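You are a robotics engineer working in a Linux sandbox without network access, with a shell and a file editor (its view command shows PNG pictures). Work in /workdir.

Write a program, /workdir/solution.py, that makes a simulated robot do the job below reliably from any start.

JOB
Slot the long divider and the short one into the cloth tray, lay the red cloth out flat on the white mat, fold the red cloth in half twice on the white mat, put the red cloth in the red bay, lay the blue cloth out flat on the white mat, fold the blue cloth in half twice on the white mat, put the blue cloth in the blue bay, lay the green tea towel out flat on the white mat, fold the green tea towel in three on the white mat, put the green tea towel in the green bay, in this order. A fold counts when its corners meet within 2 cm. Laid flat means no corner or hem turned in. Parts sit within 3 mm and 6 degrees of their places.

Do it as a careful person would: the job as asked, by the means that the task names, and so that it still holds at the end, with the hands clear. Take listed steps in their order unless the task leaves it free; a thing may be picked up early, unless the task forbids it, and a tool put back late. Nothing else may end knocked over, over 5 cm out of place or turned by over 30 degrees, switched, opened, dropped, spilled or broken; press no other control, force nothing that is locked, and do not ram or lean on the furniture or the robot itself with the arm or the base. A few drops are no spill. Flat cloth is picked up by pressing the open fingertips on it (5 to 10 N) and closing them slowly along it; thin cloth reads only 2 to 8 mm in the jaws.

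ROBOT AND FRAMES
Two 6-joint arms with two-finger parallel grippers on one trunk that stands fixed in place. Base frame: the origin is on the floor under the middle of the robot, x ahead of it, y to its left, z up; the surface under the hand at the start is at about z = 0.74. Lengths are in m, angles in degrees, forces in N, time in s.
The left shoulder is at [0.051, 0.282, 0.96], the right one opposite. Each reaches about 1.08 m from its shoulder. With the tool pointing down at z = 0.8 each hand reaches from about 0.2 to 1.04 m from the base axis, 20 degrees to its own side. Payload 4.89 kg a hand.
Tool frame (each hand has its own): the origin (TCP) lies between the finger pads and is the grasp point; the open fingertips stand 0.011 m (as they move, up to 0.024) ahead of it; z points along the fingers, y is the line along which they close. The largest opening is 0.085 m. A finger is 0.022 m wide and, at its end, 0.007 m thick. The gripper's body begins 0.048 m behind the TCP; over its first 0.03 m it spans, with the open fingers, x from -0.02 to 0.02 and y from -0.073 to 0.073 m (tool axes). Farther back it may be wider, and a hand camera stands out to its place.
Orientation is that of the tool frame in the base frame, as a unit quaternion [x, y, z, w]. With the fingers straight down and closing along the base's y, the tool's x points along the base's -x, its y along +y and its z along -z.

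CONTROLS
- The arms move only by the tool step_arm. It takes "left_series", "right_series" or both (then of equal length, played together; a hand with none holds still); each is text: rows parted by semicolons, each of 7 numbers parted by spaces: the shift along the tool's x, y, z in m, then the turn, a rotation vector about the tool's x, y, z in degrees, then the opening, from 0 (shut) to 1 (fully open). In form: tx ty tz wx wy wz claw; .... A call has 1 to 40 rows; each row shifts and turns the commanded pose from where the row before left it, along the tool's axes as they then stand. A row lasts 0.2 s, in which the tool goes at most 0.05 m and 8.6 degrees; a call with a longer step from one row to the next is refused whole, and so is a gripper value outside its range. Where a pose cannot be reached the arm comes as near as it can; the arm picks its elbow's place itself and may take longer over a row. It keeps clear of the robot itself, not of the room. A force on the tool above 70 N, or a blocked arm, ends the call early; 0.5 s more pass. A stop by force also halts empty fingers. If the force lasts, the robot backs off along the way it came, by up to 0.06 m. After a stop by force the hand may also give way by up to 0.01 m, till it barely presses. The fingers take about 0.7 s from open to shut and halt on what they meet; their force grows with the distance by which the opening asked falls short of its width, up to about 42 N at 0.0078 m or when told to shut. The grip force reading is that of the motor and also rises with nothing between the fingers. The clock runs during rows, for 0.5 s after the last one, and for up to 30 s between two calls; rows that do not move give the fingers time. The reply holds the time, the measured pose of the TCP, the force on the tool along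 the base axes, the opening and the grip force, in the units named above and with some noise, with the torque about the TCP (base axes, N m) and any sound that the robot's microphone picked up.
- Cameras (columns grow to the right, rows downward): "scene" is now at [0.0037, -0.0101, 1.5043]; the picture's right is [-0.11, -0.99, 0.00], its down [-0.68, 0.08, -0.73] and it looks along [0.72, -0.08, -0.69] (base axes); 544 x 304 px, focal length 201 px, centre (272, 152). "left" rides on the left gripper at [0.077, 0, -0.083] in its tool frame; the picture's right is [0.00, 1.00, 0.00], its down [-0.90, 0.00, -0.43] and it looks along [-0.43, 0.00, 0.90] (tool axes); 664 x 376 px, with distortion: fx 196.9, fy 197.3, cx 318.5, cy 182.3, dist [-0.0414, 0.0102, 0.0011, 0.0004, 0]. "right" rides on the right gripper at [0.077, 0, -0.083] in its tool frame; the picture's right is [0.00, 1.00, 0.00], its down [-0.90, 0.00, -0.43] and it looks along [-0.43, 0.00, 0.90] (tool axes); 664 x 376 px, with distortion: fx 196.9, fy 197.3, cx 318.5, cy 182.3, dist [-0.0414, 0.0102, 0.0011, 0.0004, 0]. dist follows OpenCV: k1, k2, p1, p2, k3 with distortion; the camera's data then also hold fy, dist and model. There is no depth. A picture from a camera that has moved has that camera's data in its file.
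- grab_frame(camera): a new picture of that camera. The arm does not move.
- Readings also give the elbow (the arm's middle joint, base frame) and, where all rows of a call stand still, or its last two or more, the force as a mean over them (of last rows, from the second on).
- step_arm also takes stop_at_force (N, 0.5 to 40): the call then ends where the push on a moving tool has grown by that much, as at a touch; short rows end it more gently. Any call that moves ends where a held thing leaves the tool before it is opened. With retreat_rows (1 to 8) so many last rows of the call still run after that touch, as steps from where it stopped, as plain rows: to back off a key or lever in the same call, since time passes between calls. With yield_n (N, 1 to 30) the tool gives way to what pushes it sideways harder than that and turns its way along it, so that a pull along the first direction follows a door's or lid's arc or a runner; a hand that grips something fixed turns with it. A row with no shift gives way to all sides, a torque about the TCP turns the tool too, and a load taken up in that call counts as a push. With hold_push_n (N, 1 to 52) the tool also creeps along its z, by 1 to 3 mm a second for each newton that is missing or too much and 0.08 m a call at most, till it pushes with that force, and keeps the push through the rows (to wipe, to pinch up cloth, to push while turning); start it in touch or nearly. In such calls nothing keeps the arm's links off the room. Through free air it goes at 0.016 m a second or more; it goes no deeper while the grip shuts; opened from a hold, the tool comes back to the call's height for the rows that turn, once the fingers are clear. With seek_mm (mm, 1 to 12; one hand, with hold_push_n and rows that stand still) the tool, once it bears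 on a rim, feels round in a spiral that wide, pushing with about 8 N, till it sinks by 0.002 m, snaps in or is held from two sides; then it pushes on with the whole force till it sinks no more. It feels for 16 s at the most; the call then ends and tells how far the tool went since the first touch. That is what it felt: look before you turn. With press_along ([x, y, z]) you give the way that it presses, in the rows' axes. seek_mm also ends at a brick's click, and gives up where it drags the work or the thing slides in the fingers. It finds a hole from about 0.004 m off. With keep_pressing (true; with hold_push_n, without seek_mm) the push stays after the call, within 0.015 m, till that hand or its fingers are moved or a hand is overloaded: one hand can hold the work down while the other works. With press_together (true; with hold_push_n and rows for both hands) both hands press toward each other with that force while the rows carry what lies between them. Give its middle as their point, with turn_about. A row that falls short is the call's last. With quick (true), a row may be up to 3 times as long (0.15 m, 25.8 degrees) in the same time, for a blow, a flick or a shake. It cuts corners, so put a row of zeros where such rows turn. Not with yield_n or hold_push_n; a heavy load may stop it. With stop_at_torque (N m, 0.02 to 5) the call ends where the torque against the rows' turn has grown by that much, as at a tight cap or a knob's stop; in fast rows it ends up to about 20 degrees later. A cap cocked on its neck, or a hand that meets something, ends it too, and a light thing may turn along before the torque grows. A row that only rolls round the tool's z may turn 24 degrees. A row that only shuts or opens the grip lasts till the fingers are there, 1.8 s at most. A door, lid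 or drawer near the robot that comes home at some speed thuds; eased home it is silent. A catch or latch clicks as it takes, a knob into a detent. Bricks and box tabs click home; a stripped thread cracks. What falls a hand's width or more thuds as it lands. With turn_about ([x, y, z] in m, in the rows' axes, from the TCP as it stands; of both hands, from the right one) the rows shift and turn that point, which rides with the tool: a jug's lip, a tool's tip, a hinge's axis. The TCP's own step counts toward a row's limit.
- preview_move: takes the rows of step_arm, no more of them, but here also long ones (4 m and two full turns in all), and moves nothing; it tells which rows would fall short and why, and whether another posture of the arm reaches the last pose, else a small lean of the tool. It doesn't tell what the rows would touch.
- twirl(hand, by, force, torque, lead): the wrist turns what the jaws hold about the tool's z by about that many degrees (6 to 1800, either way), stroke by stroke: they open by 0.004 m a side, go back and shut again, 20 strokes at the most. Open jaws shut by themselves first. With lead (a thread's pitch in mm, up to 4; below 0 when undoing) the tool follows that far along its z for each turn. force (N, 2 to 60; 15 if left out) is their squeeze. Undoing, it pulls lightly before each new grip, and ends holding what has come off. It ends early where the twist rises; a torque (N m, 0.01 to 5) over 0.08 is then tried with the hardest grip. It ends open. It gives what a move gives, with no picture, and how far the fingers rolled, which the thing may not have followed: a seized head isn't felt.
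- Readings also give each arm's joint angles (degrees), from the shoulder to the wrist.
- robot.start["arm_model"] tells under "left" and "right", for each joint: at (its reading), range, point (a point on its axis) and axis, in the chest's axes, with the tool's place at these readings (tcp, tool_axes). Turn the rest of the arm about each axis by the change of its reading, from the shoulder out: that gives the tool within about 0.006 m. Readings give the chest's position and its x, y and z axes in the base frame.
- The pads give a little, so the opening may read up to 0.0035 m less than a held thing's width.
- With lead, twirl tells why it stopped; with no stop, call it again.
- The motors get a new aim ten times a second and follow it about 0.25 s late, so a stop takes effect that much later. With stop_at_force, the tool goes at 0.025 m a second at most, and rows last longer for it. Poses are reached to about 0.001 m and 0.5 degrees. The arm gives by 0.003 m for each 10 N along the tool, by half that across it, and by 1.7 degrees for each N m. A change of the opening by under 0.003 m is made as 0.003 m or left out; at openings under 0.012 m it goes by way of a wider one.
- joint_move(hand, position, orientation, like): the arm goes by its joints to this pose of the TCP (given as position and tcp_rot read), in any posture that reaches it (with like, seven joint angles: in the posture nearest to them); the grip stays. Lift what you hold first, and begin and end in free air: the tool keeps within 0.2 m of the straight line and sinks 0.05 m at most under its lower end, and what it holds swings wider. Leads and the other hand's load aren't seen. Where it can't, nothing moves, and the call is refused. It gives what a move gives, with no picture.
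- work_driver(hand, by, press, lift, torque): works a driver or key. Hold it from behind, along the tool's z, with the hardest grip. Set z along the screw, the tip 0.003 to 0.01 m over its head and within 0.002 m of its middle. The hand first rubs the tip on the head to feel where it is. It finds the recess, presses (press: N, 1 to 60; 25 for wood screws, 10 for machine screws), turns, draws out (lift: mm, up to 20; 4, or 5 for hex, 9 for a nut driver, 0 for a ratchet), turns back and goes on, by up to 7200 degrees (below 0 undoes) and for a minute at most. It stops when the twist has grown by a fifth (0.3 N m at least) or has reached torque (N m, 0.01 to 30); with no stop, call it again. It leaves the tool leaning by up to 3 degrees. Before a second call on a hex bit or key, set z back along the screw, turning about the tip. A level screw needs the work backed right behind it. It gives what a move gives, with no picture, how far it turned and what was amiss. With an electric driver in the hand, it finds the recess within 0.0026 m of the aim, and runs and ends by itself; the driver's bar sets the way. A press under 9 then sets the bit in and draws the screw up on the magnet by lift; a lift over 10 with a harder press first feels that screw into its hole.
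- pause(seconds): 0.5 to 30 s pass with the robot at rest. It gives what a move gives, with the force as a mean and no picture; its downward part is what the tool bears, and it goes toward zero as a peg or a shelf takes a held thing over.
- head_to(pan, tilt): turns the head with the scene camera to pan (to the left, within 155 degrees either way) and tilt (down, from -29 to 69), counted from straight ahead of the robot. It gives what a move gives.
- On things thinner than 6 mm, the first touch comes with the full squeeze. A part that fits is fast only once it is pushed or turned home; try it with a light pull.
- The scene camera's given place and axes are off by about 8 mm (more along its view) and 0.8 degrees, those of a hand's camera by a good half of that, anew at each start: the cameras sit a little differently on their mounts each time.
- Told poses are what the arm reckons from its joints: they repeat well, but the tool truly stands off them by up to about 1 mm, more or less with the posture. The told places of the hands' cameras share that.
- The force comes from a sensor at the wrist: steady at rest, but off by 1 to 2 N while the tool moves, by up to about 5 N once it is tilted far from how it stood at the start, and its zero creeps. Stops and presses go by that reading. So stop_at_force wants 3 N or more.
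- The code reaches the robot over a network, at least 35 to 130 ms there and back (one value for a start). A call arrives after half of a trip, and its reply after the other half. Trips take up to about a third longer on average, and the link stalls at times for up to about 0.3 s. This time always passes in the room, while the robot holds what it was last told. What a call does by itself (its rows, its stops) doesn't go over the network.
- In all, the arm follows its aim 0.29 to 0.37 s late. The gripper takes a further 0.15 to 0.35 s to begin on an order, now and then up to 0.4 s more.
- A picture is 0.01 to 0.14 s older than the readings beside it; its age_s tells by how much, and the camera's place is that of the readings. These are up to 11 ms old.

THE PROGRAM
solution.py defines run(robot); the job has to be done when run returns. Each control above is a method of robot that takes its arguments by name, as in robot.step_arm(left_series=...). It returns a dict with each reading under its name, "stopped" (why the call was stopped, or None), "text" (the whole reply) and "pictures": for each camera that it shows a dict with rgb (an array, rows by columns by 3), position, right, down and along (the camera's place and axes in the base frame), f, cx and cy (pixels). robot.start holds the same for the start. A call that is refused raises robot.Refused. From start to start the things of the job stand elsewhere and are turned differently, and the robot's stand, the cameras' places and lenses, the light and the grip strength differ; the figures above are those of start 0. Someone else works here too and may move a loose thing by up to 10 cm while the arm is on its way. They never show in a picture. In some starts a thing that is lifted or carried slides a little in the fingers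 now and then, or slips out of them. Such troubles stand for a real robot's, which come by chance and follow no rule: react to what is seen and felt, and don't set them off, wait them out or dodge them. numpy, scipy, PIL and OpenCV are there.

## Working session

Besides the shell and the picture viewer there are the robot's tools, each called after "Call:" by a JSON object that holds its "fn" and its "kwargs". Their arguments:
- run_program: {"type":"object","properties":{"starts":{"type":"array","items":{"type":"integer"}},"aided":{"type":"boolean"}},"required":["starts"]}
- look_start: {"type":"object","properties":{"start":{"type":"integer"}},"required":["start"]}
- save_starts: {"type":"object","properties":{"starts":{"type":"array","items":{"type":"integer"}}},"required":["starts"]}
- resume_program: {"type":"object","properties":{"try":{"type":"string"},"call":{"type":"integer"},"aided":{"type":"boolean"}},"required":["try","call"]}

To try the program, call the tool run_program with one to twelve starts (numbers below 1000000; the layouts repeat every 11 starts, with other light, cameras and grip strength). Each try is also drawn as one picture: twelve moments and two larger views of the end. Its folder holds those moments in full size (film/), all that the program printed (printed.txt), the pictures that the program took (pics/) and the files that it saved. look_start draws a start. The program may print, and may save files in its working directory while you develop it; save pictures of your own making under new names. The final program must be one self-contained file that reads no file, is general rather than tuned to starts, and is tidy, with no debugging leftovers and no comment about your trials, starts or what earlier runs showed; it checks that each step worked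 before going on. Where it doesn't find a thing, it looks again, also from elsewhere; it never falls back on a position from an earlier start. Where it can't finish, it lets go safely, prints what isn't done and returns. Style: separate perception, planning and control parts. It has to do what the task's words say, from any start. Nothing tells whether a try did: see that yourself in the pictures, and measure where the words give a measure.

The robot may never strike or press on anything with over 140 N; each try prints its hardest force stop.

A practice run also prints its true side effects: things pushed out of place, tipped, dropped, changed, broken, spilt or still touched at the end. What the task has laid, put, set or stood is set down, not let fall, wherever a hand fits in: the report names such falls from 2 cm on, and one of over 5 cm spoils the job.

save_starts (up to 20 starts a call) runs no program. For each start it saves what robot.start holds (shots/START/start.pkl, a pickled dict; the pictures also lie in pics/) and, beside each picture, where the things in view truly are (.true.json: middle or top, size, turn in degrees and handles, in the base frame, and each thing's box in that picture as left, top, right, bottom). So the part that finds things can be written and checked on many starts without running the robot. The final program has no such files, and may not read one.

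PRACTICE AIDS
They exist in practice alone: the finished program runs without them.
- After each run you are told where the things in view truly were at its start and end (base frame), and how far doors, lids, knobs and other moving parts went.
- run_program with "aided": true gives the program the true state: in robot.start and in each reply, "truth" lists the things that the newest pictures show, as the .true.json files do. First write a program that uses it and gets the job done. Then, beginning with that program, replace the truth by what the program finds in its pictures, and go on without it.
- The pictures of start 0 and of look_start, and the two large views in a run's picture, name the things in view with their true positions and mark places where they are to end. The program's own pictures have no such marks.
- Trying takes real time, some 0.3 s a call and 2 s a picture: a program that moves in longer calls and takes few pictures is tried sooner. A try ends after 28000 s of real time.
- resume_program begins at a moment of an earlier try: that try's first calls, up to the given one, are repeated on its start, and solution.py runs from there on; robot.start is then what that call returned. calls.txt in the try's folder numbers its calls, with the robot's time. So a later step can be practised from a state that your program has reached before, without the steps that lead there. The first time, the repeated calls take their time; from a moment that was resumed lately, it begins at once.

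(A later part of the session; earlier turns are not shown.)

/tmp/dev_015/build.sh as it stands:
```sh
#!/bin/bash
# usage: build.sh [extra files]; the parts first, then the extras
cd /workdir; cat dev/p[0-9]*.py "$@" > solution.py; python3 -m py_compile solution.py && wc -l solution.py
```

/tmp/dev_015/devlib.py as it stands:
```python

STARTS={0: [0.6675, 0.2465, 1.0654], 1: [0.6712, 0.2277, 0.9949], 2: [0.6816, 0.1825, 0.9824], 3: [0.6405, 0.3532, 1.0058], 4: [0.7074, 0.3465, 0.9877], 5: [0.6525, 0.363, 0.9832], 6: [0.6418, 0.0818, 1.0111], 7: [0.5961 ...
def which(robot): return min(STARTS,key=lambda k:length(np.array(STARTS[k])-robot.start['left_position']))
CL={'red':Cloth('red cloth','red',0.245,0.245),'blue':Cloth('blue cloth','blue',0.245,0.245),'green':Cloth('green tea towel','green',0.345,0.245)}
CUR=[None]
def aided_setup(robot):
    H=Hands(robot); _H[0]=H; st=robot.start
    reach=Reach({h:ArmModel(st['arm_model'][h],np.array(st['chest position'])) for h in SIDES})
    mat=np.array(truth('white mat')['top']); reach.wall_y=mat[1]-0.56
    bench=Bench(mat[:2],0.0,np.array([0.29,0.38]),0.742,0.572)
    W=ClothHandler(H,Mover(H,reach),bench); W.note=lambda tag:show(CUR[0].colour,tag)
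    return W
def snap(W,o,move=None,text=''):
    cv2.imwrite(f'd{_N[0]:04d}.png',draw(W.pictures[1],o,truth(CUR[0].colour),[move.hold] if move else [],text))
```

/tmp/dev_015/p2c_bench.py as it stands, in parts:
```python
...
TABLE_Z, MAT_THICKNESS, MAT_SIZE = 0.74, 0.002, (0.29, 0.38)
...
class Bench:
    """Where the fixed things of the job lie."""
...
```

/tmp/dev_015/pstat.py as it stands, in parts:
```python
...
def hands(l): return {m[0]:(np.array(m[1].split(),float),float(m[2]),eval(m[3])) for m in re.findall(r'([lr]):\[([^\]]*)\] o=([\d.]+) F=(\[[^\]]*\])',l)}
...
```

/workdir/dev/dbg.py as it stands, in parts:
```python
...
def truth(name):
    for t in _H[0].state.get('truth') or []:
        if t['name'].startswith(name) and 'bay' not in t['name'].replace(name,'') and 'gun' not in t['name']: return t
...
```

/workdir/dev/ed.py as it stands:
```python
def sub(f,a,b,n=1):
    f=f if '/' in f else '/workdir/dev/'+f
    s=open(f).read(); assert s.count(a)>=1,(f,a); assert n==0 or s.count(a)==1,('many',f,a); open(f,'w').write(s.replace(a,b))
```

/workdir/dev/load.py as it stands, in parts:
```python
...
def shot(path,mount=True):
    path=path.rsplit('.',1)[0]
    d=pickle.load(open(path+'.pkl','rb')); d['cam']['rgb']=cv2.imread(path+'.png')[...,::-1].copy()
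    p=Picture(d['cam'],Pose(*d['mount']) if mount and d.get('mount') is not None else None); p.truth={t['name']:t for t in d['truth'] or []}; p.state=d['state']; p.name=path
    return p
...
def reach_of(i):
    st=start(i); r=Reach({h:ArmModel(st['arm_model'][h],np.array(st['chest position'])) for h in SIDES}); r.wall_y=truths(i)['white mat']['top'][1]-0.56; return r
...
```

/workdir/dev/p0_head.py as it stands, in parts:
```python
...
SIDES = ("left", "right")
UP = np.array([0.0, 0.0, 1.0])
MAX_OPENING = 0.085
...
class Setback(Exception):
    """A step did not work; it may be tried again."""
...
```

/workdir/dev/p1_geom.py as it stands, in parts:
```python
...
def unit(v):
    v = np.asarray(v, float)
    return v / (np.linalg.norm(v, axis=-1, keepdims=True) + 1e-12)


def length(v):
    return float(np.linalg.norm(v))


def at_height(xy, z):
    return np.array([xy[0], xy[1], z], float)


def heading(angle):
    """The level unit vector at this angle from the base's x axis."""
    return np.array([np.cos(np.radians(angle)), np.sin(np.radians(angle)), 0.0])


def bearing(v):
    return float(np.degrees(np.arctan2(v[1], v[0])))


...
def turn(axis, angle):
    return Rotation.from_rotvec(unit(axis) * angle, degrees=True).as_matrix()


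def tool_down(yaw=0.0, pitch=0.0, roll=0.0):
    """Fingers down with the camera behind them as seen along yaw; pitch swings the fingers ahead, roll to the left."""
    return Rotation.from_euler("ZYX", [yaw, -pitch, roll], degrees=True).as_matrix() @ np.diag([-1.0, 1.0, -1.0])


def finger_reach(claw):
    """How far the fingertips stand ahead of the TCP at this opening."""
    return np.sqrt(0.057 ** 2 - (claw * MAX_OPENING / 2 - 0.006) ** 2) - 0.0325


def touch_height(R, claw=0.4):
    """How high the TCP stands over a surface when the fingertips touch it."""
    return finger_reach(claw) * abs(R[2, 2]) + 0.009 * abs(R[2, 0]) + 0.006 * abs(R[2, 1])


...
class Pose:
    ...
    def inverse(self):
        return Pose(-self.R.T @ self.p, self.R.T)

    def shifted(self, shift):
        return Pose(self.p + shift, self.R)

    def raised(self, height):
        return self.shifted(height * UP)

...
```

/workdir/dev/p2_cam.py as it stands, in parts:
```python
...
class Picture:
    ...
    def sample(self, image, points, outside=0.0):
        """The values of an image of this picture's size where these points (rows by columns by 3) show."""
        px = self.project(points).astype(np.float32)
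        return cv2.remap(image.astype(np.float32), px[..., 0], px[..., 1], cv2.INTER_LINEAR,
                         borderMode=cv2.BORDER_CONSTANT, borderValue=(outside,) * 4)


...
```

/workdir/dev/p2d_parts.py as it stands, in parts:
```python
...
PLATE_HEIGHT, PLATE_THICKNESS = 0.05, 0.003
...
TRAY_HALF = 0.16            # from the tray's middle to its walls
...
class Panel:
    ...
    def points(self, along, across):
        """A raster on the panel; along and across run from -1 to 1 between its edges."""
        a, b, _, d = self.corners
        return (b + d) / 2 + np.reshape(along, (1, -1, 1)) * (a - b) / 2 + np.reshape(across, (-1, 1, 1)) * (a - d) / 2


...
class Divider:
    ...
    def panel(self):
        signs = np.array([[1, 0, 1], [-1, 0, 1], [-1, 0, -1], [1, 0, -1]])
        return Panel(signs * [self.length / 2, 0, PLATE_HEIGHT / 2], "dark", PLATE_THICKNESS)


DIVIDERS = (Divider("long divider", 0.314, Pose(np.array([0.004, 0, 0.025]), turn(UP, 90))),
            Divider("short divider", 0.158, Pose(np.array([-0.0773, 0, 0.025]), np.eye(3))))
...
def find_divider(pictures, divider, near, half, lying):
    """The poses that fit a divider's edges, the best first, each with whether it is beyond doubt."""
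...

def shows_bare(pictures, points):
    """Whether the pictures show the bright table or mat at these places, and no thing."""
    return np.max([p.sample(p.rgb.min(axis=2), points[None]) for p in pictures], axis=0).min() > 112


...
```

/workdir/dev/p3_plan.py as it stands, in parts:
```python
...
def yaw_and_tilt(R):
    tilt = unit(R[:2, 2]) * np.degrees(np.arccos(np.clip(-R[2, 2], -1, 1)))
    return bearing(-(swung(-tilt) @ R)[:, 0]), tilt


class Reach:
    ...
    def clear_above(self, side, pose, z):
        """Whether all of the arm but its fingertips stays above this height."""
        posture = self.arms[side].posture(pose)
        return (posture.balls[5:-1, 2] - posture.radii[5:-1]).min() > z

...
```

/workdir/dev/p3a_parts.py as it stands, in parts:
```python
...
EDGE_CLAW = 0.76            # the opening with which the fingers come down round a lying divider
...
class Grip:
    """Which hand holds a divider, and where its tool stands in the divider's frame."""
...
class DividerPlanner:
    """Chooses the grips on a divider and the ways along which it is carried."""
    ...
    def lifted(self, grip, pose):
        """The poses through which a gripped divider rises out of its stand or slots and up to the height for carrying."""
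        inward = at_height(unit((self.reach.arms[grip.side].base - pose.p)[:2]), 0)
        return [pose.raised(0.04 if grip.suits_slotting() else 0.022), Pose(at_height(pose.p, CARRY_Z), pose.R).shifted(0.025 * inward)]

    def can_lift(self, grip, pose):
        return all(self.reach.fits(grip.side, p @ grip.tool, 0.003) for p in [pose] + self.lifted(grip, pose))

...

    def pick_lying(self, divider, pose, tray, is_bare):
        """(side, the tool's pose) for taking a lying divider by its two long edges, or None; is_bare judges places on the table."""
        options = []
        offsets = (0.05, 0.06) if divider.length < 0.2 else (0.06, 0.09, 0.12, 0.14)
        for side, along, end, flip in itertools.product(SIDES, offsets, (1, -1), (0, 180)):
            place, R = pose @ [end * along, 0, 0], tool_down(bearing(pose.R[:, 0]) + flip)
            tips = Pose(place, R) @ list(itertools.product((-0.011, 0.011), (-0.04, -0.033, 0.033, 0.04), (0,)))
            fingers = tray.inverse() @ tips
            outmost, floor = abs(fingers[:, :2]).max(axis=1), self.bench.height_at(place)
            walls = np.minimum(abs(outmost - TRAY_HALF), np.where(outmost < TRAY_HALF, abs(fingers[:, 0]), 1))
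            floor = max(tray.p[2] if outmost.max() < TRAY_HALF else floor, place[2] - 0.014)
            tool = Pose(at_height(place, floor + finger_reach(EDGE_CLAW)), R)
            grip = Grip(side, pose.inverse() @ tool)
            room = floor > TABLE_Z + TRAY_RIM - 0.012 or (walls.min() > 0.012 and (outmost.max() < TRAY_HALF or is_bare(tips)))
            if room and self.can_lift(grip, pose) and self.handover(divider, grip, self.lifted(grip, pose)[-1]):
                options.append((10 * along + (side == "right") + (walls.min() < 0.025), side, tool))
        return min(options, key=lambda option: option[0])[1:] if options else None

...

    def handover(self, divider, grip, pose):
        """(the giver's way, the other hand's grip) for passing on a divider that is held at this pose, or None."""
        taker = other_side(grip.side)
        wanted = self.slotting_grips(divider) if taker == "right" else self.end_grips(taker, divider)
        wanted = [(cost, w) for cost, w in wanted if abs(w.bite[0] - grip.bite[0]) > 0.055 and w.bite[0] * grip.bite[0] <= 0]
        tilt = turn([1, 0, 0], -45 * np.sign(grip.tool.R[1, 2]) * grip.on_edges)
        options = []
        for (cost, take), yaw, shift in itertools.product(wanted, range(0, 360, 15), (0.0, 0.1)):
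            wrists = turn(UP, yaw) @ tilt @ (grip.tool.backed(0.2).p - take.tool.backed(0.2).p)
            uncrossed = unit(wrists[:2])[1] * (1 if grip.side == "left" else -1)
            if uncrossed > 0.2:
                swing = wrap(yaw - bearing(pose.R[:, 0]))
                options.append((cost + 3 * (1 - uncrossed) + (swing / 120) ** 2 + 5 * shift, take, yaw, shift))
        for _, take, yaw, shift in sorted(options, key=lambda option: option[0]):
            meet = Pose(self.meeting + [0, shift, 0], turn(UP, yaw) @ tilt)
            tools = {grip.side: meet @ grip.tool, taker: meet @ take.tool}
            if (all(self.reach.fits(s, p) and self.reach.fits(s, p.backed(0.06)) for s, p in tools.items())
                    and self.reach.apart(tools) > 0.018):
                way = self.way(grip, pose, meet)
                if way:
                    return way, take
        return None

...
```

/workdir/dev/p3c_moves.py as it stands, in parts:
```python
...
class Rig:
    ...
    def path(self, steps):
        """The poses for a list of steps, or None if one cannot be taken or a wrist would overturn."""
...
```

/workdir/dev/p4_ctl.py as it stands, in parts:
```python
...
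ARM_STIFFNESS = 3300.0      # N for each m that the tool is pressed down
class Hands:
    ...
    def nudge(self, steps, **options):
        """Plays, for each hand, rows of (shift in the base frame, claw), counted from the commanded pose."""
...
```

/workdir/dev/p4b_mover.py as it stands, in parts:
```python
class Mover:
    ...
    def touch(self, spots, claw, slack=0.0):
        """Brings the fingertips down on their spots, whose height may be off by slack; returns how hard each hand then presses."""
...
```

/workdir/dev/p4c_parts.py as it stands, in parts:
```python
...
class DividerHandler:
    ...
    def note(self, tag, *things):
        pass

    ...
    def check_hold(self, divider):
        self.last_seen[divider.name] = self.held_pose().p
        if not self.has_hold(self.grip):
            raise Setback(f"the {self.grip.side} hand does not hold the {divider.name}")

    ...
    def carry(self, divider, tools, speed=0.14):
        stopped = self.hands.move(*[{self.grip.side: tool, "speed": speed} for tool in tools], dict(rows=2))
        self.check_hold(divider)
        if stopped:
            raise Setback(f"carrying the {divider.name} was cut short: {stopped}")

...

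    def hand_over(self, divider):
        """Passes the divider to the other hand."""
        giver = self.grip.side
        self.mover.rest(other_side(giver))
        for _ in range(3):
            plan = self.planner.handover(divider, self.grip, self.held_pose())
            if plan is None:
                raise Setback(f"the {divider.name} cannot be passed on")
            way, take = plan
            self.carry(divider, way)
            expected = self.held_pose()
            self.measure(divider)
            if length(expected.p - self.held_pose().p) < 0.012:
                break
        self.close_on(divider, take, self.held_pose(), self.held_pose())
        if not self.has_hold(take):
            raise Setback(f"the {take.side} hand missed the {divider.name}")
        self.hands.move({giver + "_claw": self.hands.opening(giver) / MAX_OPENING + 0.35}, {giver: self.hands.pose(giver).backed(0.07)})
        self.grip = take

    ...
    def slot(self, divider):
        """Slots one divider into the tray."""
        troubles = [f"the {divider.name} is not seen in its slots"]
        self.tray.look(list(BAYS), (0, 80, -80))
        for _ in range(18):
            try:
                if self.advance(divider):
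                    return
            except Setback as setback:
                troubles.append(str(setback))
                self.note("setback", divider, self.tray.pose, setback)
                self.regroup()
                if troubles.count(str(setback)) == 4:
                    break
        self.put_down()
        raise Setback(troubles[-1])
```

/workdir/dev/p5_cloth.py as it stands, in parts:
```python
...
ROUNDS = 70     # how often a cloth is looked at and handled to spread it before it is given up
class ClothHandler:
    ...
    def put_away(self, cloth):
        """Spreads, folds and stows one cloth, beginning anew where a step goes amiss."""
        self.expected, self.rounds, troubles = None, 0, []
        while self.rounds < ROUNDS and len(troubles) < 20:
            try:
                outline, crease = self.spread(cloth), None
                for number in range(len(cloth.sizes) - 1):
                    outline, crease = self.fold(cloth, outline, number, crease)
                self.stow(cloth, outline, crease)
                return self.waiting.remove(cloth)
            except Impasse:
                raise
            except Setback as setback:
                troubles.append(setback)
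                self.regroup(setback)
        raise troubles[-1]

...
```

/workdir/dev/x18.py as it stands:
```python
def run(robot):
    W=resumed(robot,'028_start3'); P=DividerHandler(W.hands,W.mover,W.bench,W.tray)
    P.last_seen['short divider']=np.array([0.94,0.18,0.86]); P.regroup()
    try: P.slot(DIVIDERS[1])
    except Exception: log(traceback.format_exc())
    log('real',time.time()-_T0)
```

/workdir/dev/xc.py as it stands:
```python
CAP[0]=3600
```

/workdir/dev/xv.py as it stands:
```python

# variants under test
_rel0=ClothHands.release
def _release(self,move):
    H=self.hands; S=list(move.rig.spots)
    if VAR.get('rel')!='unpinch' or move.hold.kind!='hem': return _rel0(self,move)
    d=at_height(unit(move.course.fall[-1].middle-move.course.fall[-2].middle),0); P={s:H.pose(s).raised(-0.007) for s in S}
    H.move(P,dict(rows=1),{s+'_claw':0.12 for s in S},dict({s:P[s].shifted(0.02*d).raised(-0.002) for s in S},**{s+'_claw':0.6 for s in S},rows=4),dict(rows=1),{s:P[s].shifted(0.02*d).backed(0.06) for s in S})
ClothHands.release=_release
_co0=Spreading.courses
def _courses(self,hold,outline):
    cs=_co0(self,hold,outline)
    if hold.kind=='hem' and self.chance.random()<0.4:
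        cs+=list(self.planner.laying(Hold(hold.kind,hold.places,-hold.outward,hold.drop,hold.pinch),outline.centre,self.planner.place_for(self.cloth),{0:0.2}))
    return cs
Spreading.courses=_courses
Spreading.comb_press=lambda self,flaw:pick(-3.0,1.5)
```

View /workdir/v/a.png

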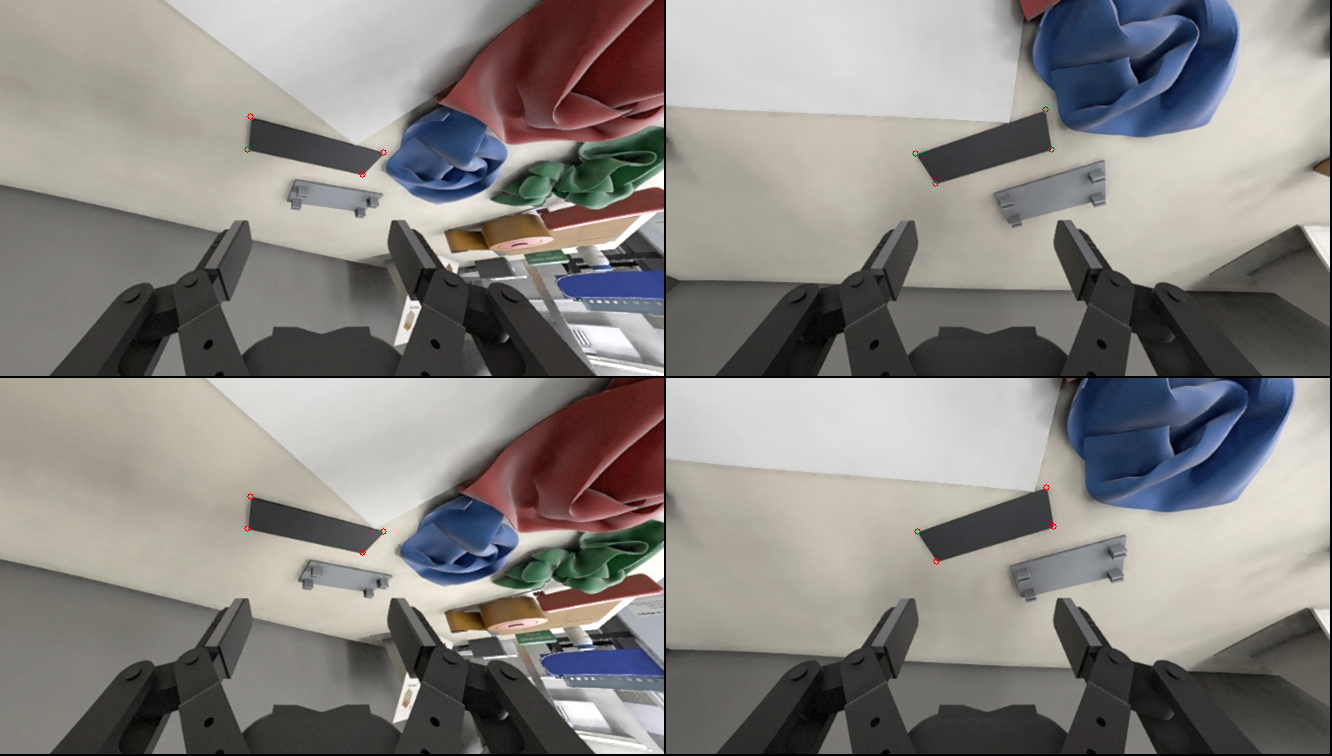

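```bash
cd /workdir; cat > /tmp/e3.py <<'EOF'
exec(open('/workdir/dev/ed.py').read())
f='dev/p2d_parts.py'
sub(f,'''def shows_bare(pictures, points):
    """Whether the pictures show the bright table or mat at these places, and no thing."""
    return np.max([p.sample(p.rgb.min(axis=2), points[None]) for p in pictures], axis=0).min() > 112
''','''def shows_bare(pictures, places, divider, pose):
    """Whether the pictures show the bright table or mat at these places, apart from a divider that lies at this pose."""
    covered = (abs(pose.inverse() @ places)[:, ::2] < [divider.length / 2 + 0.006, PLATE_HEIGHT / 2 + 0.006]).all(axis=1)
    return (covered | (np.max([p.sample(p.rgb.min(axis=2), places[None])[0] for p in pictures], axis=0) > 112)).all()
''')
f='dev/p3a_parts.py'
s=open(f).read()
a=s.index('    def pick_lying('); b=s.index('    def handover(')
s=s[:a]+'''    def floor_for(self, tips, tray, is_bare):
        """The height of the even floor on which fingertips can come down at these places, or None if there is none."""
        local, mat = abs(tray.inverse() @ tips)[:, :2], self.bench.on_mat
        if local.max() < TRAY_HALF - 0.012:
            return tray.p[2] if local[:, 0].min() > 0.012 else None
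        if local.max(axis=1).min() < TRAY_HALF + 0.012 or not is_bare(tips):
            return None
        return self.bench.mat_z if mat(tips).all() else None if mat(tips, 0.003).any() else TABLE_Z

    def pick_lying(self, divider, pose, tray, is_bare):
        """(side, the tool's pose) for taking a lying divider by its two long edges, or None; is_bare judges places on the table."""
        offsets = (0.05, 0.065) if divider.length < 0.2 else (0.06, 0.09, 0.12, 0.14)
        for lean, side, along, end in itertools.product((0, 15, 30, 42), SIDES, offsets, (1, -1)):
            place, outward = pose @ [end * along, 0, 0], bearing(end * pose.R[:, 0])
            tips = Pose(place, tool_down(outward)) @ list(itertools.product((-0.011, 0.011), (-0.04, -0.03, 0.03, 0.04), (0,)))
            floor = place[2] - 0.012 if place[2] > TABLE_Z + 0.022 else self.floor_for(tips, tray, is_bare)
            for R in (tool_down(outward, -lean), tool_down(outward + 180, lean)) if floor else ():
                tool = Pose(at_height(place - finger_reach(EDGE_CLAW) * R[:, 2], floor + touch_height(R, EDGE_CLAW)), R)
                grip = Grip(side, pose.inverse() @ tool)
                if (self.can_lift(grip, pose) and self.reach.clear_above(side, tool, TABLE_Z + 0.02)
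                        and self.handover(divider, grip, self.lifted(grip, pose)[-1])):
                    return side, tool
        return None

    def freeing_shift(self, divider, pose, tray, is_bare):
        """A shift of a lying divider, past nothing else and not up the mat's edge, after which the fingers get round it."""
        if abs((tray.inverse() @ pose.p)[:2]).max() < TRAY_HALF:
            return at_height(tray @ [-0.07, 0, 0] - pose.p, 0)
        rim, on_mat = (pose @ divider.panel.points(np.linspace(-1, 1, 13), [-1, 0, 1])).reshape(-1, 3), self.bench.on_mat
        shifts = [far * heading(bearing(pose.R[:, 0]) + way) for far in (0.025, 0.05, 0.08) for way in range(0, 360, 45)]
        shifts = [shift for shift in shifts if is_bare(np.vstack([rim + shift / 2, rim + shift]))
                  and (on_mat(rim, -0.004).any() or not on_mat(rim + shift, -0.004).any())]
        homeward = min(shifts or [0.03 * at_height(unit(self.bench.mat - pose.p[:2]), 0)],
                       key=lambda shift: length((pose.p + shift)[:2] - self.bench.mat))
        return next((shift for shift in shifts if self.pick_lying(divider, pose.shifted(shift), tray, is_bare)), homeward)

    def draw_free(self, divider, pose, tray, is_bare):
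        """(side, the tool's pose, its shift) for drawing a lying divider to where the fingers get round it."""
        shift = self.freeing_shift(divider, pose, tray, is_bare)
        sides = sorted(SIDES, key=lambda side: length((pose.p - self.reach.arms[side].base)[:2]))
        for along, side in itertools.product((0.0, divider.length / 2 - 0.02, 0.02 - divider.length / 2), sides):
            place = pose @ [along + 0.018 * (along == 0 and divider.length > 0.2), 0, 0]
            tool = Pose(place, tool_down(self.reach.outward(side, place)))
            for way in (shift, -shift):
                tool = tool and self.reach.lean(side, tool.shifted(way))
            if tool and self.reach.clear_above(side, tool.raised(0.02), TABLE_Z + 0.01):
                return side, tool.shifted(-finger_reach(0) * tool.R[:, 2]), shift
        raise Setback(f"the {divider.name} lies out of reach")

'''+s[b:]
open(f,'w').write(s)
f='dev/p4c_parts.py'
s=open(f).read()
a=s.index('    def pick_lying('); b=s.index('    def hand_over(')
s=s[:a]+'''    def draw_free(self, divider, pose, is_bare):
        side, tool, shift = self.planner.draw_free(divider, pose, self.tray.pose, is_bare)
        push = self.mover.touch({side: tool}, 0.0, slack=0.006)[side]
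        self.hands.nudge({side: [((push - 5) / ARM_STIFFNESS * UP, 0.0)] + [(shift / 12, 0.0)] * 12 + [(0.04 * UP, 0.0)]})
        self.draws = max(self.draws, 0) + 1

    def pick_lying(self, divider, pose):
        """Takes a lying divider by its edges; where the fingers cannot get round it, only draws it to a freer place."""
        def is_bare(places):
            return self.draws > 2 or shows_bare(self.pictures, places, divider, pose)

        self.last_seen[divider.name] = pose.p
        plan = self.draws >= 0 and self.planner.pick_lying(divider, pose, self.tray.pose, is_bare)
        if not plan:
            return self.draw_free(divider, pose, is_bare)
        (side, tool), hands, self.draws = plan, self.hands, -1
        push = self.mover.touch({side: tool}, EDGE_CLAW)[side]
        claws = np.linspace(EDGE_CLAW, PLATE_HEIGHT / MAX_OPENING, 5)
        shifts = push / ARM_STIFFNESS / 4 * UP - np.diff(finger_reach(claws))[:, None] * tool.R[:, 2]
        hands.nudge({side: list(zip(shifts, claws[1:])) + [(0 * UP, 0.43)] * 4})
        self.grip = Grip(side, pose.inverse() @ hands.pose(side))
        self.note("edges", divider, pose)
        self.check_hold(divider)
        self.draws = 0
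        self.carry(divider, [pose @ self.grip.tool for pose in self.planner.lifted(self.grip, pose)], speed=0.06)

'''+s[b:]
open(f,'w').write(s)
EOF
python3 /tmp/e3.py; dev/build.sh; cat > /tmp/t9.py <<'EOF'
exec(open('/workdir/dev/load.py').read())
import time
r='runs/029_start3/'; fs=sorted(glob.glob(r+'g*.png')); my=-0.08
pl=DividerPlanner(reach_of(3),Bench(np.array([0.74,my]),0.0,np.array([0.29,0.38]),0.742,0.572)); tray=Pose(np.array([0.77,my-0.37,0.744]),np.eye(3))
for lim in (28,65,97,122,155,180,230,290,330):
    close=[shot(f) for f in fs if int(os.path.basename(f)[1:5])<lim][-2:]
    D=DIVIDERS[1]; t=close[-1].truth['short divider']
    pose=find_divider(close,D,np.array(t['centre']),0.12,True)[0][0]; bare=lambda q:shows_bare(close,q,D,pose); t0=time.time()
    plan=pl.pick_lying(D,pose,tray,bare)
    print(lim,t['centre'],t['yaw'],pose.p,'pick',plan and (plan[0],plan[1].p,yaw_and_tilt(plan[1].R)),end=' ')
    s,tool,sh=pl.draw_free(D,pose,tray,bare); print('draw',s,sh,bool(pl.pick_lying(D,pose.shifted(sh),tray,bare)),f'{time.time()-t0:.1f}s')
# coverage without clutter
for D in DIVIDERS:
  for x in (0.66,0.8,0.92,0.98,1.05):
    row=''
    for y in (-0.1,0.0,0.1,0.2,0.3):
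        for yaw in (-90,-45,0,45):
            pose=Pose(np.array([x,y,0.7425]),turn(UP,yaw)@turn([1,0,0],90)); row+='+' if pl.pick_lying(D,pose,tray,lambda q:True) else '.'
        row+=' '
    print(D.name,x,row)
EOF
time python3 /tmp/t9.py
```

```text
2543 solution.py
28 [0.919, 0.182, 0.743] -66.0 [0.917 0.182 0.747] pick None draw left [ 0.032 -0.073  0.   ] True 2.6s
65 [0.949, 0.114, 0.741] -66.0 [0.949 0.115 0.742] pick ('left', array([0.928, 0.161, 0.758]), (114.0246017784069, array([0., 0.]))) draw left [-0.009 -0.023  0.   ] True 0.7s
97 [0.923, 0.084, 0.741] -67.0 [0.922 0.085 0.743] pick ('left', array([0.896, 0.144, 0.758]), (113.21142086421698, array([0., 0.]))) draw left [ 0.023 -0.009  0.   ] True 1.4s
122 [0.925, 0.086, 0.741] -64.0 [0.924 0.087 0.742] pick ('left', array([0.896, 0.145, 0.758]), (115.837302553704, array([0., 0.]))) draw left [ 0.024 -0.008  0.   ] True 1.4s
155 [0.936, 0.062, 0.741] -64.0 [0.935 0.063 0.742] pick None draw left [-0.011  0.023  0.   ] True 1.4s
180 [0.935, 0.063, 0.741] -64.0 [0.935 0.064 0.742] pick None draw left [-0.011  0.023  0.   ] True 1.4s
230 [0.91, 0.012, 0.741] -90.0 [0.908 0.012 0.744] pick None draw left [0.025 0.    0.   ] True 3.7s
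290 [0.91, -0.018, 0.741] -90.0 [ 0.91  -0.017  0.743] pick None draw right [ 0.025 -0.     0.   ] True 3.8s
330 [0.91, -0.018, 0.741] -90.0 [ 0.909 -0.018  0.743] pick None draw right [ 0.025 -0.     0.   ] True 3.5s
long divider 0.66 ++++ ++++ ++++ ++++ ++++ 
long divider 0.8 ++++ ++++ ++++ ++++ ++++ 
long divider 0.92 .+++ +.++ ++.+ ++++ ++++ 
long divider 0.98 ++++ .+++ ++++ ++++ ++++ 
long divider 1.05 .+++ .+++ .+++ .+++ .+++ 
short divider 0.66 ++++ ++++ ++.. ++++ ++++ 
short divider 0.8 ++++ ++++ ++.+ ++++ ++++ 
short divider 0.92 ..+. ..+. +... ++++ ++++ 
short divider 0.98 .+++ .+++ .+++ ++++ ++++ 
short divider 1.05 .+++ .+++ .+++ .+++ .+++ 
real	1m12.321s
user	1m12.334s
sys	0m0.152s
```

```bash
cd /workdir; dev/build.sh dev/dbg.py dev/devlib.py dev/x18.py
```

```text
2681 solution.py
```

Call:
{"fn": "resume_program", "kwargs": {"try": "028_start3", "call": 102, "aided": true}}

```text
start 3: the program ran to its end; ended at 626 s after 216 calls; force stops 0; side effects: none; picture: runs/030_start3/film.png
truly, at the start (base frame, m): long divider middle [1.009, 0.194, 0.771], turned -65.0 degrees; short divider middle [0.969, 0.175, 0.771], turned -65.0 degrees; red cloth middle [0.712, 0.169, 0.758], its own corners [[0.68, 0.255, 0.741], [0.686, 0.144, 0.749], [0.688, 0.086, 0.743], [0.794, 0.113, 0.741]], 29% lying open; white mat top [0.74, -0.08, 0.742], turned -90.0 degrees; red bay top [0.692, -0.37, 0.744], turned -90.0 degrees; blue cloth middle [0.818, 0.21, 0.755], its own corners [[0.849, 0.194, 0.741], [0.799, 0.12, 0.764], [0.832, 0.149, 0.747], [0.861, 0.31, 0.741]], 31% lying open; blue bay top [0.692, -0.53, 0.744], turned -90.0 degrees; green tea towel middle [0.708, 0.374, 0.757], its own corners [[0.766, 0.448,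 0.751], [0.744, 0.371, 0.741], [0.687, 0.29, 0.745], [0.659, 0.414, 0.741]], 21% lying open; red tape gun middle [0.764, 0.554, 0.769], turned 10.0 degrees
truly, at the end (base frame, m): long divider middle [0.774, -0.45, 0.769], turned 90.0 degrees; short divider middle [0.694, -0.45, 0.769], turned 180.0 degrees; red cloth middle [0.712, 0.169, 0.758], its own corners [[0.68, 0.255, 0.741], [0.686, 0.144, 0.749], [0.688, 0.086, 0.743], [0.794, 0.113, 0.741]], 29% lying open; white mat top [0.74, -0.08, 0.742], turned -90.0 degrees; red bay top [0.693, -0.37, 0.744], turned -90.0 degrees; blue cloth middle [0.823, 0.205, 0.755], its own corners [[0.85, 0.192, 0.741], [0.799, 0.119, 0.764], [0.83, 0.135, 0.746], [0.875, 0.298, 0.741]], 33% lying open; blue bay top [0.693, -0.53, 0.744], turned -90.0 degrees; green tea towel middle [0.708, 0.374, 0.757], its own corners [[0.766, 0.448, 0.751], [0.744, 0.371, 0.741], [0.687, 0.29, 0.745], [0.659, 0.414, 0.741]], 21% lying open; green bay top [0.852, -0.45, 0.744], turned -90.0 degrees; cloth tray middle [0.77, -0.45, 0.757], turned -90.0 degrees; red tape gun middle [0.764, 0.554, 0.769], turned 10.0 degrees
```

```bash
cd /workdir; r=$(ls -d runs/* | tail -1); echo $r; grep -a -v grab_frame $r/log.txt | grep -a -v 'o=0.085\|o=0.0847' | cut -c1-150 | tail -32
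```

```text
runs/030_start3
[153] step_arm  2s t=495.8 l:[0.95  0.075 0.783] o=0.0 F=[0.5, 0.2, -1.1]  
[154] step_arm  1s t=497.6 l:[0.949 0.075 0.771] o=0.0 F=[0.8, 0.0, -0.8]  
[155] step_arm  1s t=499.4 l:[0.949 0.075 0.771] o=0.0 F=[0.8, 0.1, -0.9]  
[156] step_arm  1s t=501.2 l:[0.949 0.075 0.77 ] o=0.0 F=[0.9, -0.3, 0.2]  
[157] step_arm  3s t=504.7 l:[0.967 0.057 0.808] o=0.0 F=[0.5, 0.1, -1.1]  
[177] step_arm  4s t=542.6 l:[0.934 0.095 0.772] o=0.065 F=[0.4, 0.0, 0.0]  
[178] step_arm  1s t=544.4 l:[0.935 0.095 0.761] o=0.0654 F=[0.3, -0.6, 1.6]  
[179] step_arm  3s t=547.8 l:[0.935 0.095 0.764] o=0.0502 F=[1.0, -0.5, 2.4]  
[180] step_arm  3s t=551.1 l:[0.912 0.105 0.885] o=0.0502 F=[1.1, -0.2, -1.0]  
[182] step_arm  3s t=555.3 l:[ 0.713 -0.031  0.882] o=0.0502 F=[0.5, 0.2, 2.2]  
[189] step_arm  2s t=569.3 r:[ 0.719 -0.119  0.906] o=0.0304 F=[0.6, -2.7, -1.2]  
[190] step_arm  2s t=571.5 r:[ 0.736 -0.101  0.88 ] o=0.0304 F=[1.3, -3.5, -0.8]  
[191] step_arm  2s t=573.9 r:[ 0.736 -0.102  0.882] o=0.0129 F=[1.5, -3.6, -0.9]  
[192] step_arm  1s t=575.3 r:[ 0.736 -0.103  0.882] o=0.0027 F=[1.2, -4.2, -1.4]  
[193] step_arm  2s t=577.2 l:[0.733 0.015 0.93 ] o=0.0806 F=[0.2, 0.2, 2.8]  
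[194] step_arm  5s t=582.2 l:[0.479 0.36  1.02 ] o=0.0806 F=[0.2, -0.5, -0.2]  
[195] step_arm  3s t=585.4 r:[ 0.74  -0.091  0.889] o=0.0027 F=[0.2, -0.3, 0.1]  
[199] step_arm  4s t=595.8 r:[ 0.683 -0.449  0.888] o=0.0027 F=[0.8, 0.3, 0.1]  
[201] step_arm  2s t=598.3 r:[ 0.682 -0.45   0.83 ] o=0.0027 F=[0.3, 0.2, 0.1]  
[202] step_arm  1s t=599.7 r:[ 0.682 -0.449  0.828] o=0.0027 F=[-0.7, -0.4, 0.2]  
[203] step_arm  1s t=601.3 r:[ 0.682 -0.449  0.824] o=0.0027 F=[0.2, 0.4, -0.3]  
[204] step_arm  1s t=602.6 r:[ 0.682 -0.449  0.829] o=0.0027 F=[0.1, -0.6, -0.2]  
[205] step_arm  1s t=604.0 r:[ 0.683 -0.45   0.829] o=0.0027 F=[-0.5, -0.4, 0.6]  
[206] step_arm  1s t=605.6 r:[ 0.683 -0.45   0.823] o=0.0027 F=[0.4, 0.7, 0.1]  
[207] step_arm  1s t=607.2 r:[ 0.683 -0.45   0.822] o=0.0027 F=[0.3, 0.5, -0.3]  
[208] step_arm  2s t=608.7 r:[ 0.683 -0.45   0.819] o=0.0027 F=[0.2, -0.3, 0.2]  
[209] step_arm  2s t=610.3 r:[ 0.683 -0.45   0.817] o=0.0027 F=[-0.5, -0.2, 0.6]  
[210] step_arm  2s t=611.9 r:[ 0.683 -0.45   0.812] o=0.0027 F=[-0.3, -0.1, 0.1]  
[211] step_arm  4s t=615.2 r:[ 0.683 -0.451  0.793] o=0.0027 F=[0.0, 0.4, 1.7] stopped in row 14 (right hand): the force on the tool changed by as muc
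[212] step_arm  1s t=617.0 r:[ 0.683 -0.45   0.873] o=0.0258 F=[-0.5, -0.5, 0.1]  
  DONE short divider ([0.694, -0.45, 0.769], 180.0) T427
real 427.2496337890625
```

```bash
cd /workdir; r=runs/030_start3; grep -a -v grab_frame $r/log.txt | grep -a -v 'o=0.085\|o=0.0847' | cut -c1-150 | head -50 | grep -a -v 'o=0.0 F=.*[-, ]0\.[0-9]\]'; python3 - <<'EOF'
exec(open('/workdir/dev/load.py').read())
last=None
for f in sorted(glob.glob('runs/030_start3/g*.pkl')):
    T={t['name']:t for t in pickle.load(open(f,'rb'))['truth'] or []}; t=T.get('short divider'); s=T.get('divider stand')
    if t and (t['centre'],t['yaw'])!=last: last=(t['centre'],t['yaw']); print(os.path.basename(f),last,s and (s['centre'],s['yaw']))
EOF
```

```text
[1] step_arm  2s t=206.9 l:[0.901 0.276 0.923] o=0.0258 F=[0.8, -0.3, 0.3]  
[57] step_arm  4s t=315.5 l:[0.929 0.16  0.769] o=0.0654 F=[0.2, -0.1, -0.3]  
[58] step_arm  1s t=317.3 l:[0.93  0.16  0.763] o=0.0665 F=[0.4, 2.0, 7.6]  
[59] step_arm  4s t=320.4 l:[0.93  0.16  0.768] o=0.0384 F=[0.9, -0.1, 6.0]  
  DIV setback short divider the left hand does not hold the short divider
[60] step_arm  2s t=323.2 l:[0.929 0.16  0.814] o=0.0642 F=[-0.1, -0.4, -0.7]  
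[81] step_arm  2s t=362.9 l:[0.931 0.113 0.783] o=0.0 F=[0.8, 0.5, -1.0]  
[85] step_arm  5s t=371.7 l:[0.966 0.04  0.807] o=0.0 F=[1.1, 0.3, -1.8]  
[105] step_arm  2s t=405.1 l:[0.961 0.044 0.783] o=0.0 F=[1.2, -0.3, -1.3]  
[106] step_arm  1s t=406.9 l:[0.961 0.045 0.77 ] o=0.0 F=[1.5, -0.4, -1.0]  
[108] step_arm  4s t=412.3 l:[0.972 0.022 0.808] o=0.0 F=[0.8, -0.5, -1.8]  
[128] step_arm  3s t=447.1 l:[0.958 0.069 0.772] o=0.0654 F=[0.3, 0.0, -0.4]  
[129] step_arm  1s t=448.9 l:[0.958 0.069 0.76 ] o=0.0654 F=[0.2, 0.1, 2.8]  
[130] step_arm  2s t=451.9 l:[0.958 0.069 0.764] o=0.0502 F=[0.4, -0.1, -0.5]  
[131] step_arm  2s t=454.7 l:[0.935 0.079 0.886] o=0.0365 F=[-0.2, 0.1, 0.1] stopped in row 12 (left hand): the held thing left the tool; the commande
  DIV setback short divider the left hand does not hold the short divider
[132] step_arm  1s t=456.7 l:[0.929 0.091 0.934] o=0.0623 F=[0.5, -0.6, -0.3]  
[153] step_arm  2s t=495.8 l:[0.95  0.075 0.783] o=0.0 F=[0.5, 0.2, -1.1]  
[157] step_arm  3s t=504.7 l:[0.967 0.057 0.808] o=0.0 F=[0.5, 0.1, -1.1]  
[177] step_arm  4s t=542.6 l:[0.934 0.095 0.772] o=0.065 F=[0.4, 0.0, 0.0]  
[178] step_arm  1s t=544.4 l:[0.935 0.095 0.761] o=0.0654 F=[0.3, -0.6, 1.6]  
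[179] step_arm  3s t=547.8 l:[0.935 0.095 0.764] o=0.0502 F=[1.0, -0.5, 2.4]  
[180] step_arm  3s t=551.1 l:[0.912 0.105 0.885] o=0.0502 F=[1.1, -0.2, -1.0]  
[182] step_arm  3s t=555.3 l:[ 0.713 -0.031  0.882] o=0.0502 F=[0.5, 0.2, 2.2]  
[189] step_arm  2s t=569.3 r:[ 0.719 -0.119  0.906] o=0.0304 F=[0.6, -2.7, -1.2]  
[190] step_arm  2s t=571.5 r:[ 0.736 -0.101  0.88 ] o=0.0304 F=[1.3, -3.5, -0.8]  
[191] step_arm  2s t=573.9 r:[ 0.736 -0.102  0.882] o=0.0129 F=[1.5, -3.6, -0.9]  
[192] step_arm  1s t=575.3 r:[ 0.736 -0.103  0.882] o=0.0027 F=[1.2, -4.2, -1.4]  
[193] step_arm  2s t=577.2 l:[0.733 0.015 0.93 ] o=0.0806 F=[0.2, 0.2, 2.8]  
[194] step_arm  5s t=582.2 l:[0.479 0.36  1.02 ] o=0.0806 F=[0.2, -0.5, -0.2]  
[195] step_arm  3s t=585.4 r:[ 0.74  -0.091  0.889] o=0.0027 F=[0.2, -0.3, 0.1]  
[199] step_arm  4s t=595.8 r:[ 0.683 -0.449  0.888] o=0.0027 F=[0.8, 0.3, 0.1]  
[201] step_arm  2s t=598.3 r:[ 0.682 -0.45   0.83 ] o=0.0027 F=[0.3, 0.2, 0.1]  
g0004_right.pkl ([0.919, 0.182, 0.743], -66.0) ([0.989, 0.184, 0.751], -65.0)
g0040_left.pkl ([0.95, 0.113, 0.741], -66.0) ([0.989, 0.184, 0.751], -65.0)
g0064_left.pkl ([0.939, 0.108, 0.741], -64.0) ([0.982, 0.181, 0.751], -64.0)
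g0088_left.pkl ([0.972, 0.04, 0.741], -64.0) ([0.982, 0.181, 0.751], -64.0)
g0111_left.pkl ([0.982, 0.018, 0.741], -65.0) ([0.982, 0.181, 0.751], -64.0)
g0136_left.pkl ([0.957, 0.071, 0.741], -46.0) ([0.982, 0.181, 0.751], -64.0)
g0160_left.pkl ([0.973, 0.055, 0.741], -47.0) ([0.982, 0.181, 0.751], -64.0)
g0184_right.pkl ([0.74, -0.083, 0.865], -46.0) ([0.982, 0.181, 0.751], -64.0)
g0197_left.pkl ([0.739, -0.079, 0.865], -90.0) ([0.982, 0.181, 0.751], -64.0)
g0200_right.pkl ([0.693, -0.449, 0.863], -180.0) None
g0214_right.pkl ([0.694, -0.45, 0.769], 180.0) None
```

```bash
cd /workdir; sed -i 's/for _ in range(18):/for _ in range(30):/; s/troubles.count(str(setback)) == 4/troubles.count(str(setback)) == 6/' dev/p4c_parts.py; dev/build.sh dev/dbg.py dev/devlib.py dev/xv.py dev/xc.py; head -c 1500 dev/fake2.py; (timeout 400 python3 dev/fake2.py 0 2>&1 | tail -5); grep -a -v '^\[' /tmp/fk/log.txt | cut -c1-160 | tail -40
```

```text
2693 solution.py
# kinematic stand-in with a ray-cast picture: python3 dev/fake2.py START [flat]
import sys,os,pickle,glob,json,types,numpy as np,cv2
m=types.ModuleType('sol'); sys.modules['sol']=m
os.makedirs('/tmp/fk',exist_ok=True); os.chdir('/tmp/fk')
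exec(compile(open('/workdir/solution.py').read(),'/workdir/solution.py','exec'),m.__dict__)
globals().update({k:getattr(m,k) for k in 'Pose Rotation turn UP Picture at_height bearing length BAYS'.split()})
class Fake:
    class Refused(Exception): pass
    def __init__(s,i):
        s.start=pickle.load(open(f'/workdir/shots/{i}/start.pkl','rb')); s.st={k:v for k,v in s.start.items() if k!='pictures'}; s.T={}
        for f in glob.glob(f'/workdir/shots/{i}/pics/*.true.json'):
            d=json.load(open(f)); d=d if isinstance(d,list) else d.get('things',d)
            for t in d: s.T[t['name']]=t
        s.mat=np.array(s.T['white mat']['top']); s.plates={n:Pose(np.array(s.T[n]['centre']),turn(UP,s.T[n]['yaw'])) for n in ('long divider','short divider')}; s.held={}
        s.mount={}; s.rays={}
        for h in ('left','right'):
            d=s.start['pictures'][h]; p=Picture(d); s.mount[h]=s.pose(h).inverse()@p.told
            v,u=np.indices(d['rgb'].shape[:2]); s.rays[h]=p.rays(np.dstack([u,v]))@p.pose.R
        s.st.update(stopped=None,text=''); s.up(); s.start['truth']=s.st['truth']
        s.cloths=getattr(m,'FAKE_CLOTHS',lambda s:[])
    def pose(s,h): return Pose(np.array(s.st[h+'_position']),Rotation.from_quat(s.st[h+'_tcp_rot']).as_Stopped because the red cloth was not found. Not done: lay out, fold and stow the red cloth; lay out, fold and stow the blue cloth; lay out, fold and stow the green tea towel.
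  SETBACK the red cloth was not found
  BAY red False at [0, 0] box [109, 40] 0 area 0.30 true [100, 93, 57, 135] z [-1, 11, 1, 1] top 43 tray err [0, 0]
  SETBACK the red cloth was not found
  BAY red False at [0, 0] box [109, 40] 0 area 0.30 true [100, 93, 57, 135] z [-1, 11, 1, 1] top 43 tray err [0, 0]
  SETBACK the red cloth was not found
  BAY red False at [0, 0] box [109, 40] 0 area 0.30 true [100, 93, 57, 135] z [-1, 11, 1, 1] top 43 tray err [0, 0]
  SETBACK the red cloth was not found
  BAY red False at [0, 0] box [109, 40] 0 area 0.30 true [100, 93, 57, 135] z [-1, 11, 1, 1] top 43 tray err [0, 0]
  SETBACK the red cloth was not found
  BAY red False at [0, 0] box [109, 40] 0 area 0.30 true [100, 93, 57, 135] z [-1, 11, 1, 1] top 43 tray err [0, 0]
  SETBACK the red cloth was not found
  BAY red False at [0, 0] box [109, 40] 0 area 0.30 true [100, 93, 57, 135] z [-1, 11, 1, 1] top 43 tray err [0, 0]
  SETBACK the red cloth was not found
  BAY red False at [0, 0] box [109, 40] 0 area 0.30 true [100, 93, 57, 135] z [-1, 11, 1, 1] top 43 tray err [0, 0]
  SETBACK the red cloth was not found
  BAY red False at [0, 0] box [109, 40] 0 area 0.30 true [100, 93, 57, 135] z [-1, 11, 1, 1] top 43 tray err [0, 0]
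  SETBACK the red cloth was not found
  BAY red False at [0, 0] box [109, 40] 0 area 0.30 true [100, 93, 57, 135] z [-1, 11, 1, 1] top 43 tray err [0, 0]
  SETBACK the red cloth was not found
  BAY red False at [0, 0] box [109, 40] 0 area 0.30 true [100, 93, 57, 135] z [-1, 11, 1, 1] top 43 tray err [0, 0]
  SETBACK the red cloth was not found
  BAY red False at [0, 0] box [109, 40] 0 area 0.30 true [100, 93, 57, 135] z [-1, 11, 1, 1] top 43 tray err [0, 0]
  SETBACK the red cloth was not found
  BAY red False at [0, 0] box [109, 40] 0 area 0.30 true [100, 93, 57, 135] z [-1, 11, 1, 1] top 43 tray err [0, 0]
  SETBACK the red cloth was not found
  BAY red False at [0, 0] box [109, 40] 0 area 0.30 true [100, 93, 57, 135] z [-1, 11, 1, 1] top 43 tray err [0, 0]
  SETBACK the red cloth was not found
  BAY red False at [0, 0] box [109, 40] 0 area 0.30 true [100, 93, 57, 135] z [-1, 11, 1, 1] top 43 tray err [0, 0]
  SETBACK the red cloth was not found
  BAY red False at [0, 0] box [109, 40] 0 area 0.30 true [100, 93, 57, 135] z [-1, 11, 1, 1] top 43 tray err [0, 0]
  SETBACK the red cloth was not found
  BAY red False at [0, 0] box [109, 40] 0 area 0.30 true [100, 93, 57, 135] z [-1, 11, 1, 1] top 43 tray err [0, 0]
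  SETBACK the red cloth was not found
  BAY red False at [0, 0] box [109, 40] 0 area 0.30 true [100, 93, 57, 135] z [-1, 11, 1, 1] top 43 tray err [0, 0]
  SETBACK the red cloth was not found
  BAY red False at [0, 0] box [109, 40] 0 area 0.30 true [100, 93, 57, 135] z [-1, 11, 1, 1] top 43 tray err [0, 0]
  SETBACK the red cloth was not found
  BAY red False at [0, 0] box [109, 40] 0 area 0.30 true [100, 93, 57, 135] z [-1, 11, 1, 1] top 43 tray err [0, 0]
  SETBACK the red cloth was not found
real 63.77039647102356
```

```bash
cd /workdir; python3 - <<'EOF'
exec(open('/workdir/dev/ed.py').read())
sub('dev/p5_cloth.py','''        while self.rounds < ROUNDS and len(troubles) < 20:
''','''        while self.rounds < ROUNDS and len(troubles) < 20:
            rounds = self.rounds
''') if 0 else None
EOF
sed -n '/def pose/,$p' dev/fake2.py | cut -c1-220 | tail -32
```

```text
                        b=p.inverse()@(P@[0,0,0.012])
                        if abs(P.R[:,1]@p.R[:,2])>0.9 and abs(b[1])<0.02 and abs(b[2])<0.01: s.held[h]=(n,P.inverse()@p)
                        elif abs(b[1])<0.012 and abs(b[2])<0.03 and abs(b[0])<s.T[n]['size'][0]/2:
                            y=P.R[:,1]*np.sign(P.R[:,1]@p.R[:,1]); R=Rotation.align_vectors([y],[p.R[:,1]])[0].as_matrix()@p.R
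                            s.held[h]=(n,P.inverse()@Pose(P@[0,0,0.012]-R@(b*[1,0,1]),R))
                if h in s.held:
                    n,g=s.held[h]
                    if (P@g).p[2]<0.769 and n=='x': break
                    s.plates[n]=P@g
            s.st.update({h+'_position':P.p.round(4).tolist(),h+'_tcp_rot':Rotation.from_matrix(P.R).as_quat().tolist(),h+'_opening':max(0.05 if h in s.held and abs(s.held[h][1].R[1,2])>0.9 else 0.002 if h in s.held else 
        s.st['clock']=round(s.st['clock']+0.2*len(rows)+0.5,1); s.up()
        return dict(s.st)
    def pause(s,**k): return dict(s.st)
    head_to=pause
    def grab_frame(s,camera):
        d=dict(s.start['pictures'][camera])
        if camera!='scene':
            C=s.pose(camera)@s.mount[camera]; r=s.rays[camera]@C.R.T; im=np.zeros(r.shape,np.float32)+(190,182,160)
            def on(z): return (C.p+r*((z-C.p[2])/np.minimum(r[...,2:],-1e-3)))[...,:2]
            im[(abs(on(0.742)-s.mat[:2])<(0.145,0.19)).all(-1)]=205
            t=on(0.744)-s.mat[:2]-[0.03,-0.37]; im[(abs(t)<0.16).all(-1)]=(125,130,135)
            for c,col in (('red',(200,60,60)),('blue',(50,100,190)),('green',(60,160,90))): im[(abs(t-BAYS[c])<(0.02,0.055)).all(-1)]=col
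            for col,poly in s.cloths(s):
                t=on(0.745); im[np.all([(t-a)@m.left_of(b-a)>0 for a,b in zip(poly,np.roll(poly,-1,0))],axis=0)]={'red':(170,50,50),'blue':(40,70,150),'green':(50,130,70)}[col]
            for n,p in s.plates.items():
                o=p.inverse()@C.p; e=r@p.R+1e-12; h=np.array([s.T[n]['size'][0]/2,0.0015,0.025]); a,b=(-h-o)/e,(h-o)/e
                hit=(np.minimum(a,b).max(-1)<np.maximum(a,b).min(-1))&(np.maximum(a,b).min(-1)>0); im[hit]=50
                q=o+e*np.minimum(a,b).max(-1)[...,None]
                if n[0]=='l': im[hit&(abs(q[...,0])<0.003)&(q[...,2]<0.005)]=25
            d.update(rgb=cv2.GaussianBlur(im,(0,0),0.7).astype(np.uint8),position=C.p,right=C.R[:,0],down=C.R[:,1],along=C.R[:,2])
        return dict(pictures={camera:d},truth=s.st['truth'],text='')
m.run(Fake(int(sys.argv[1])))
```

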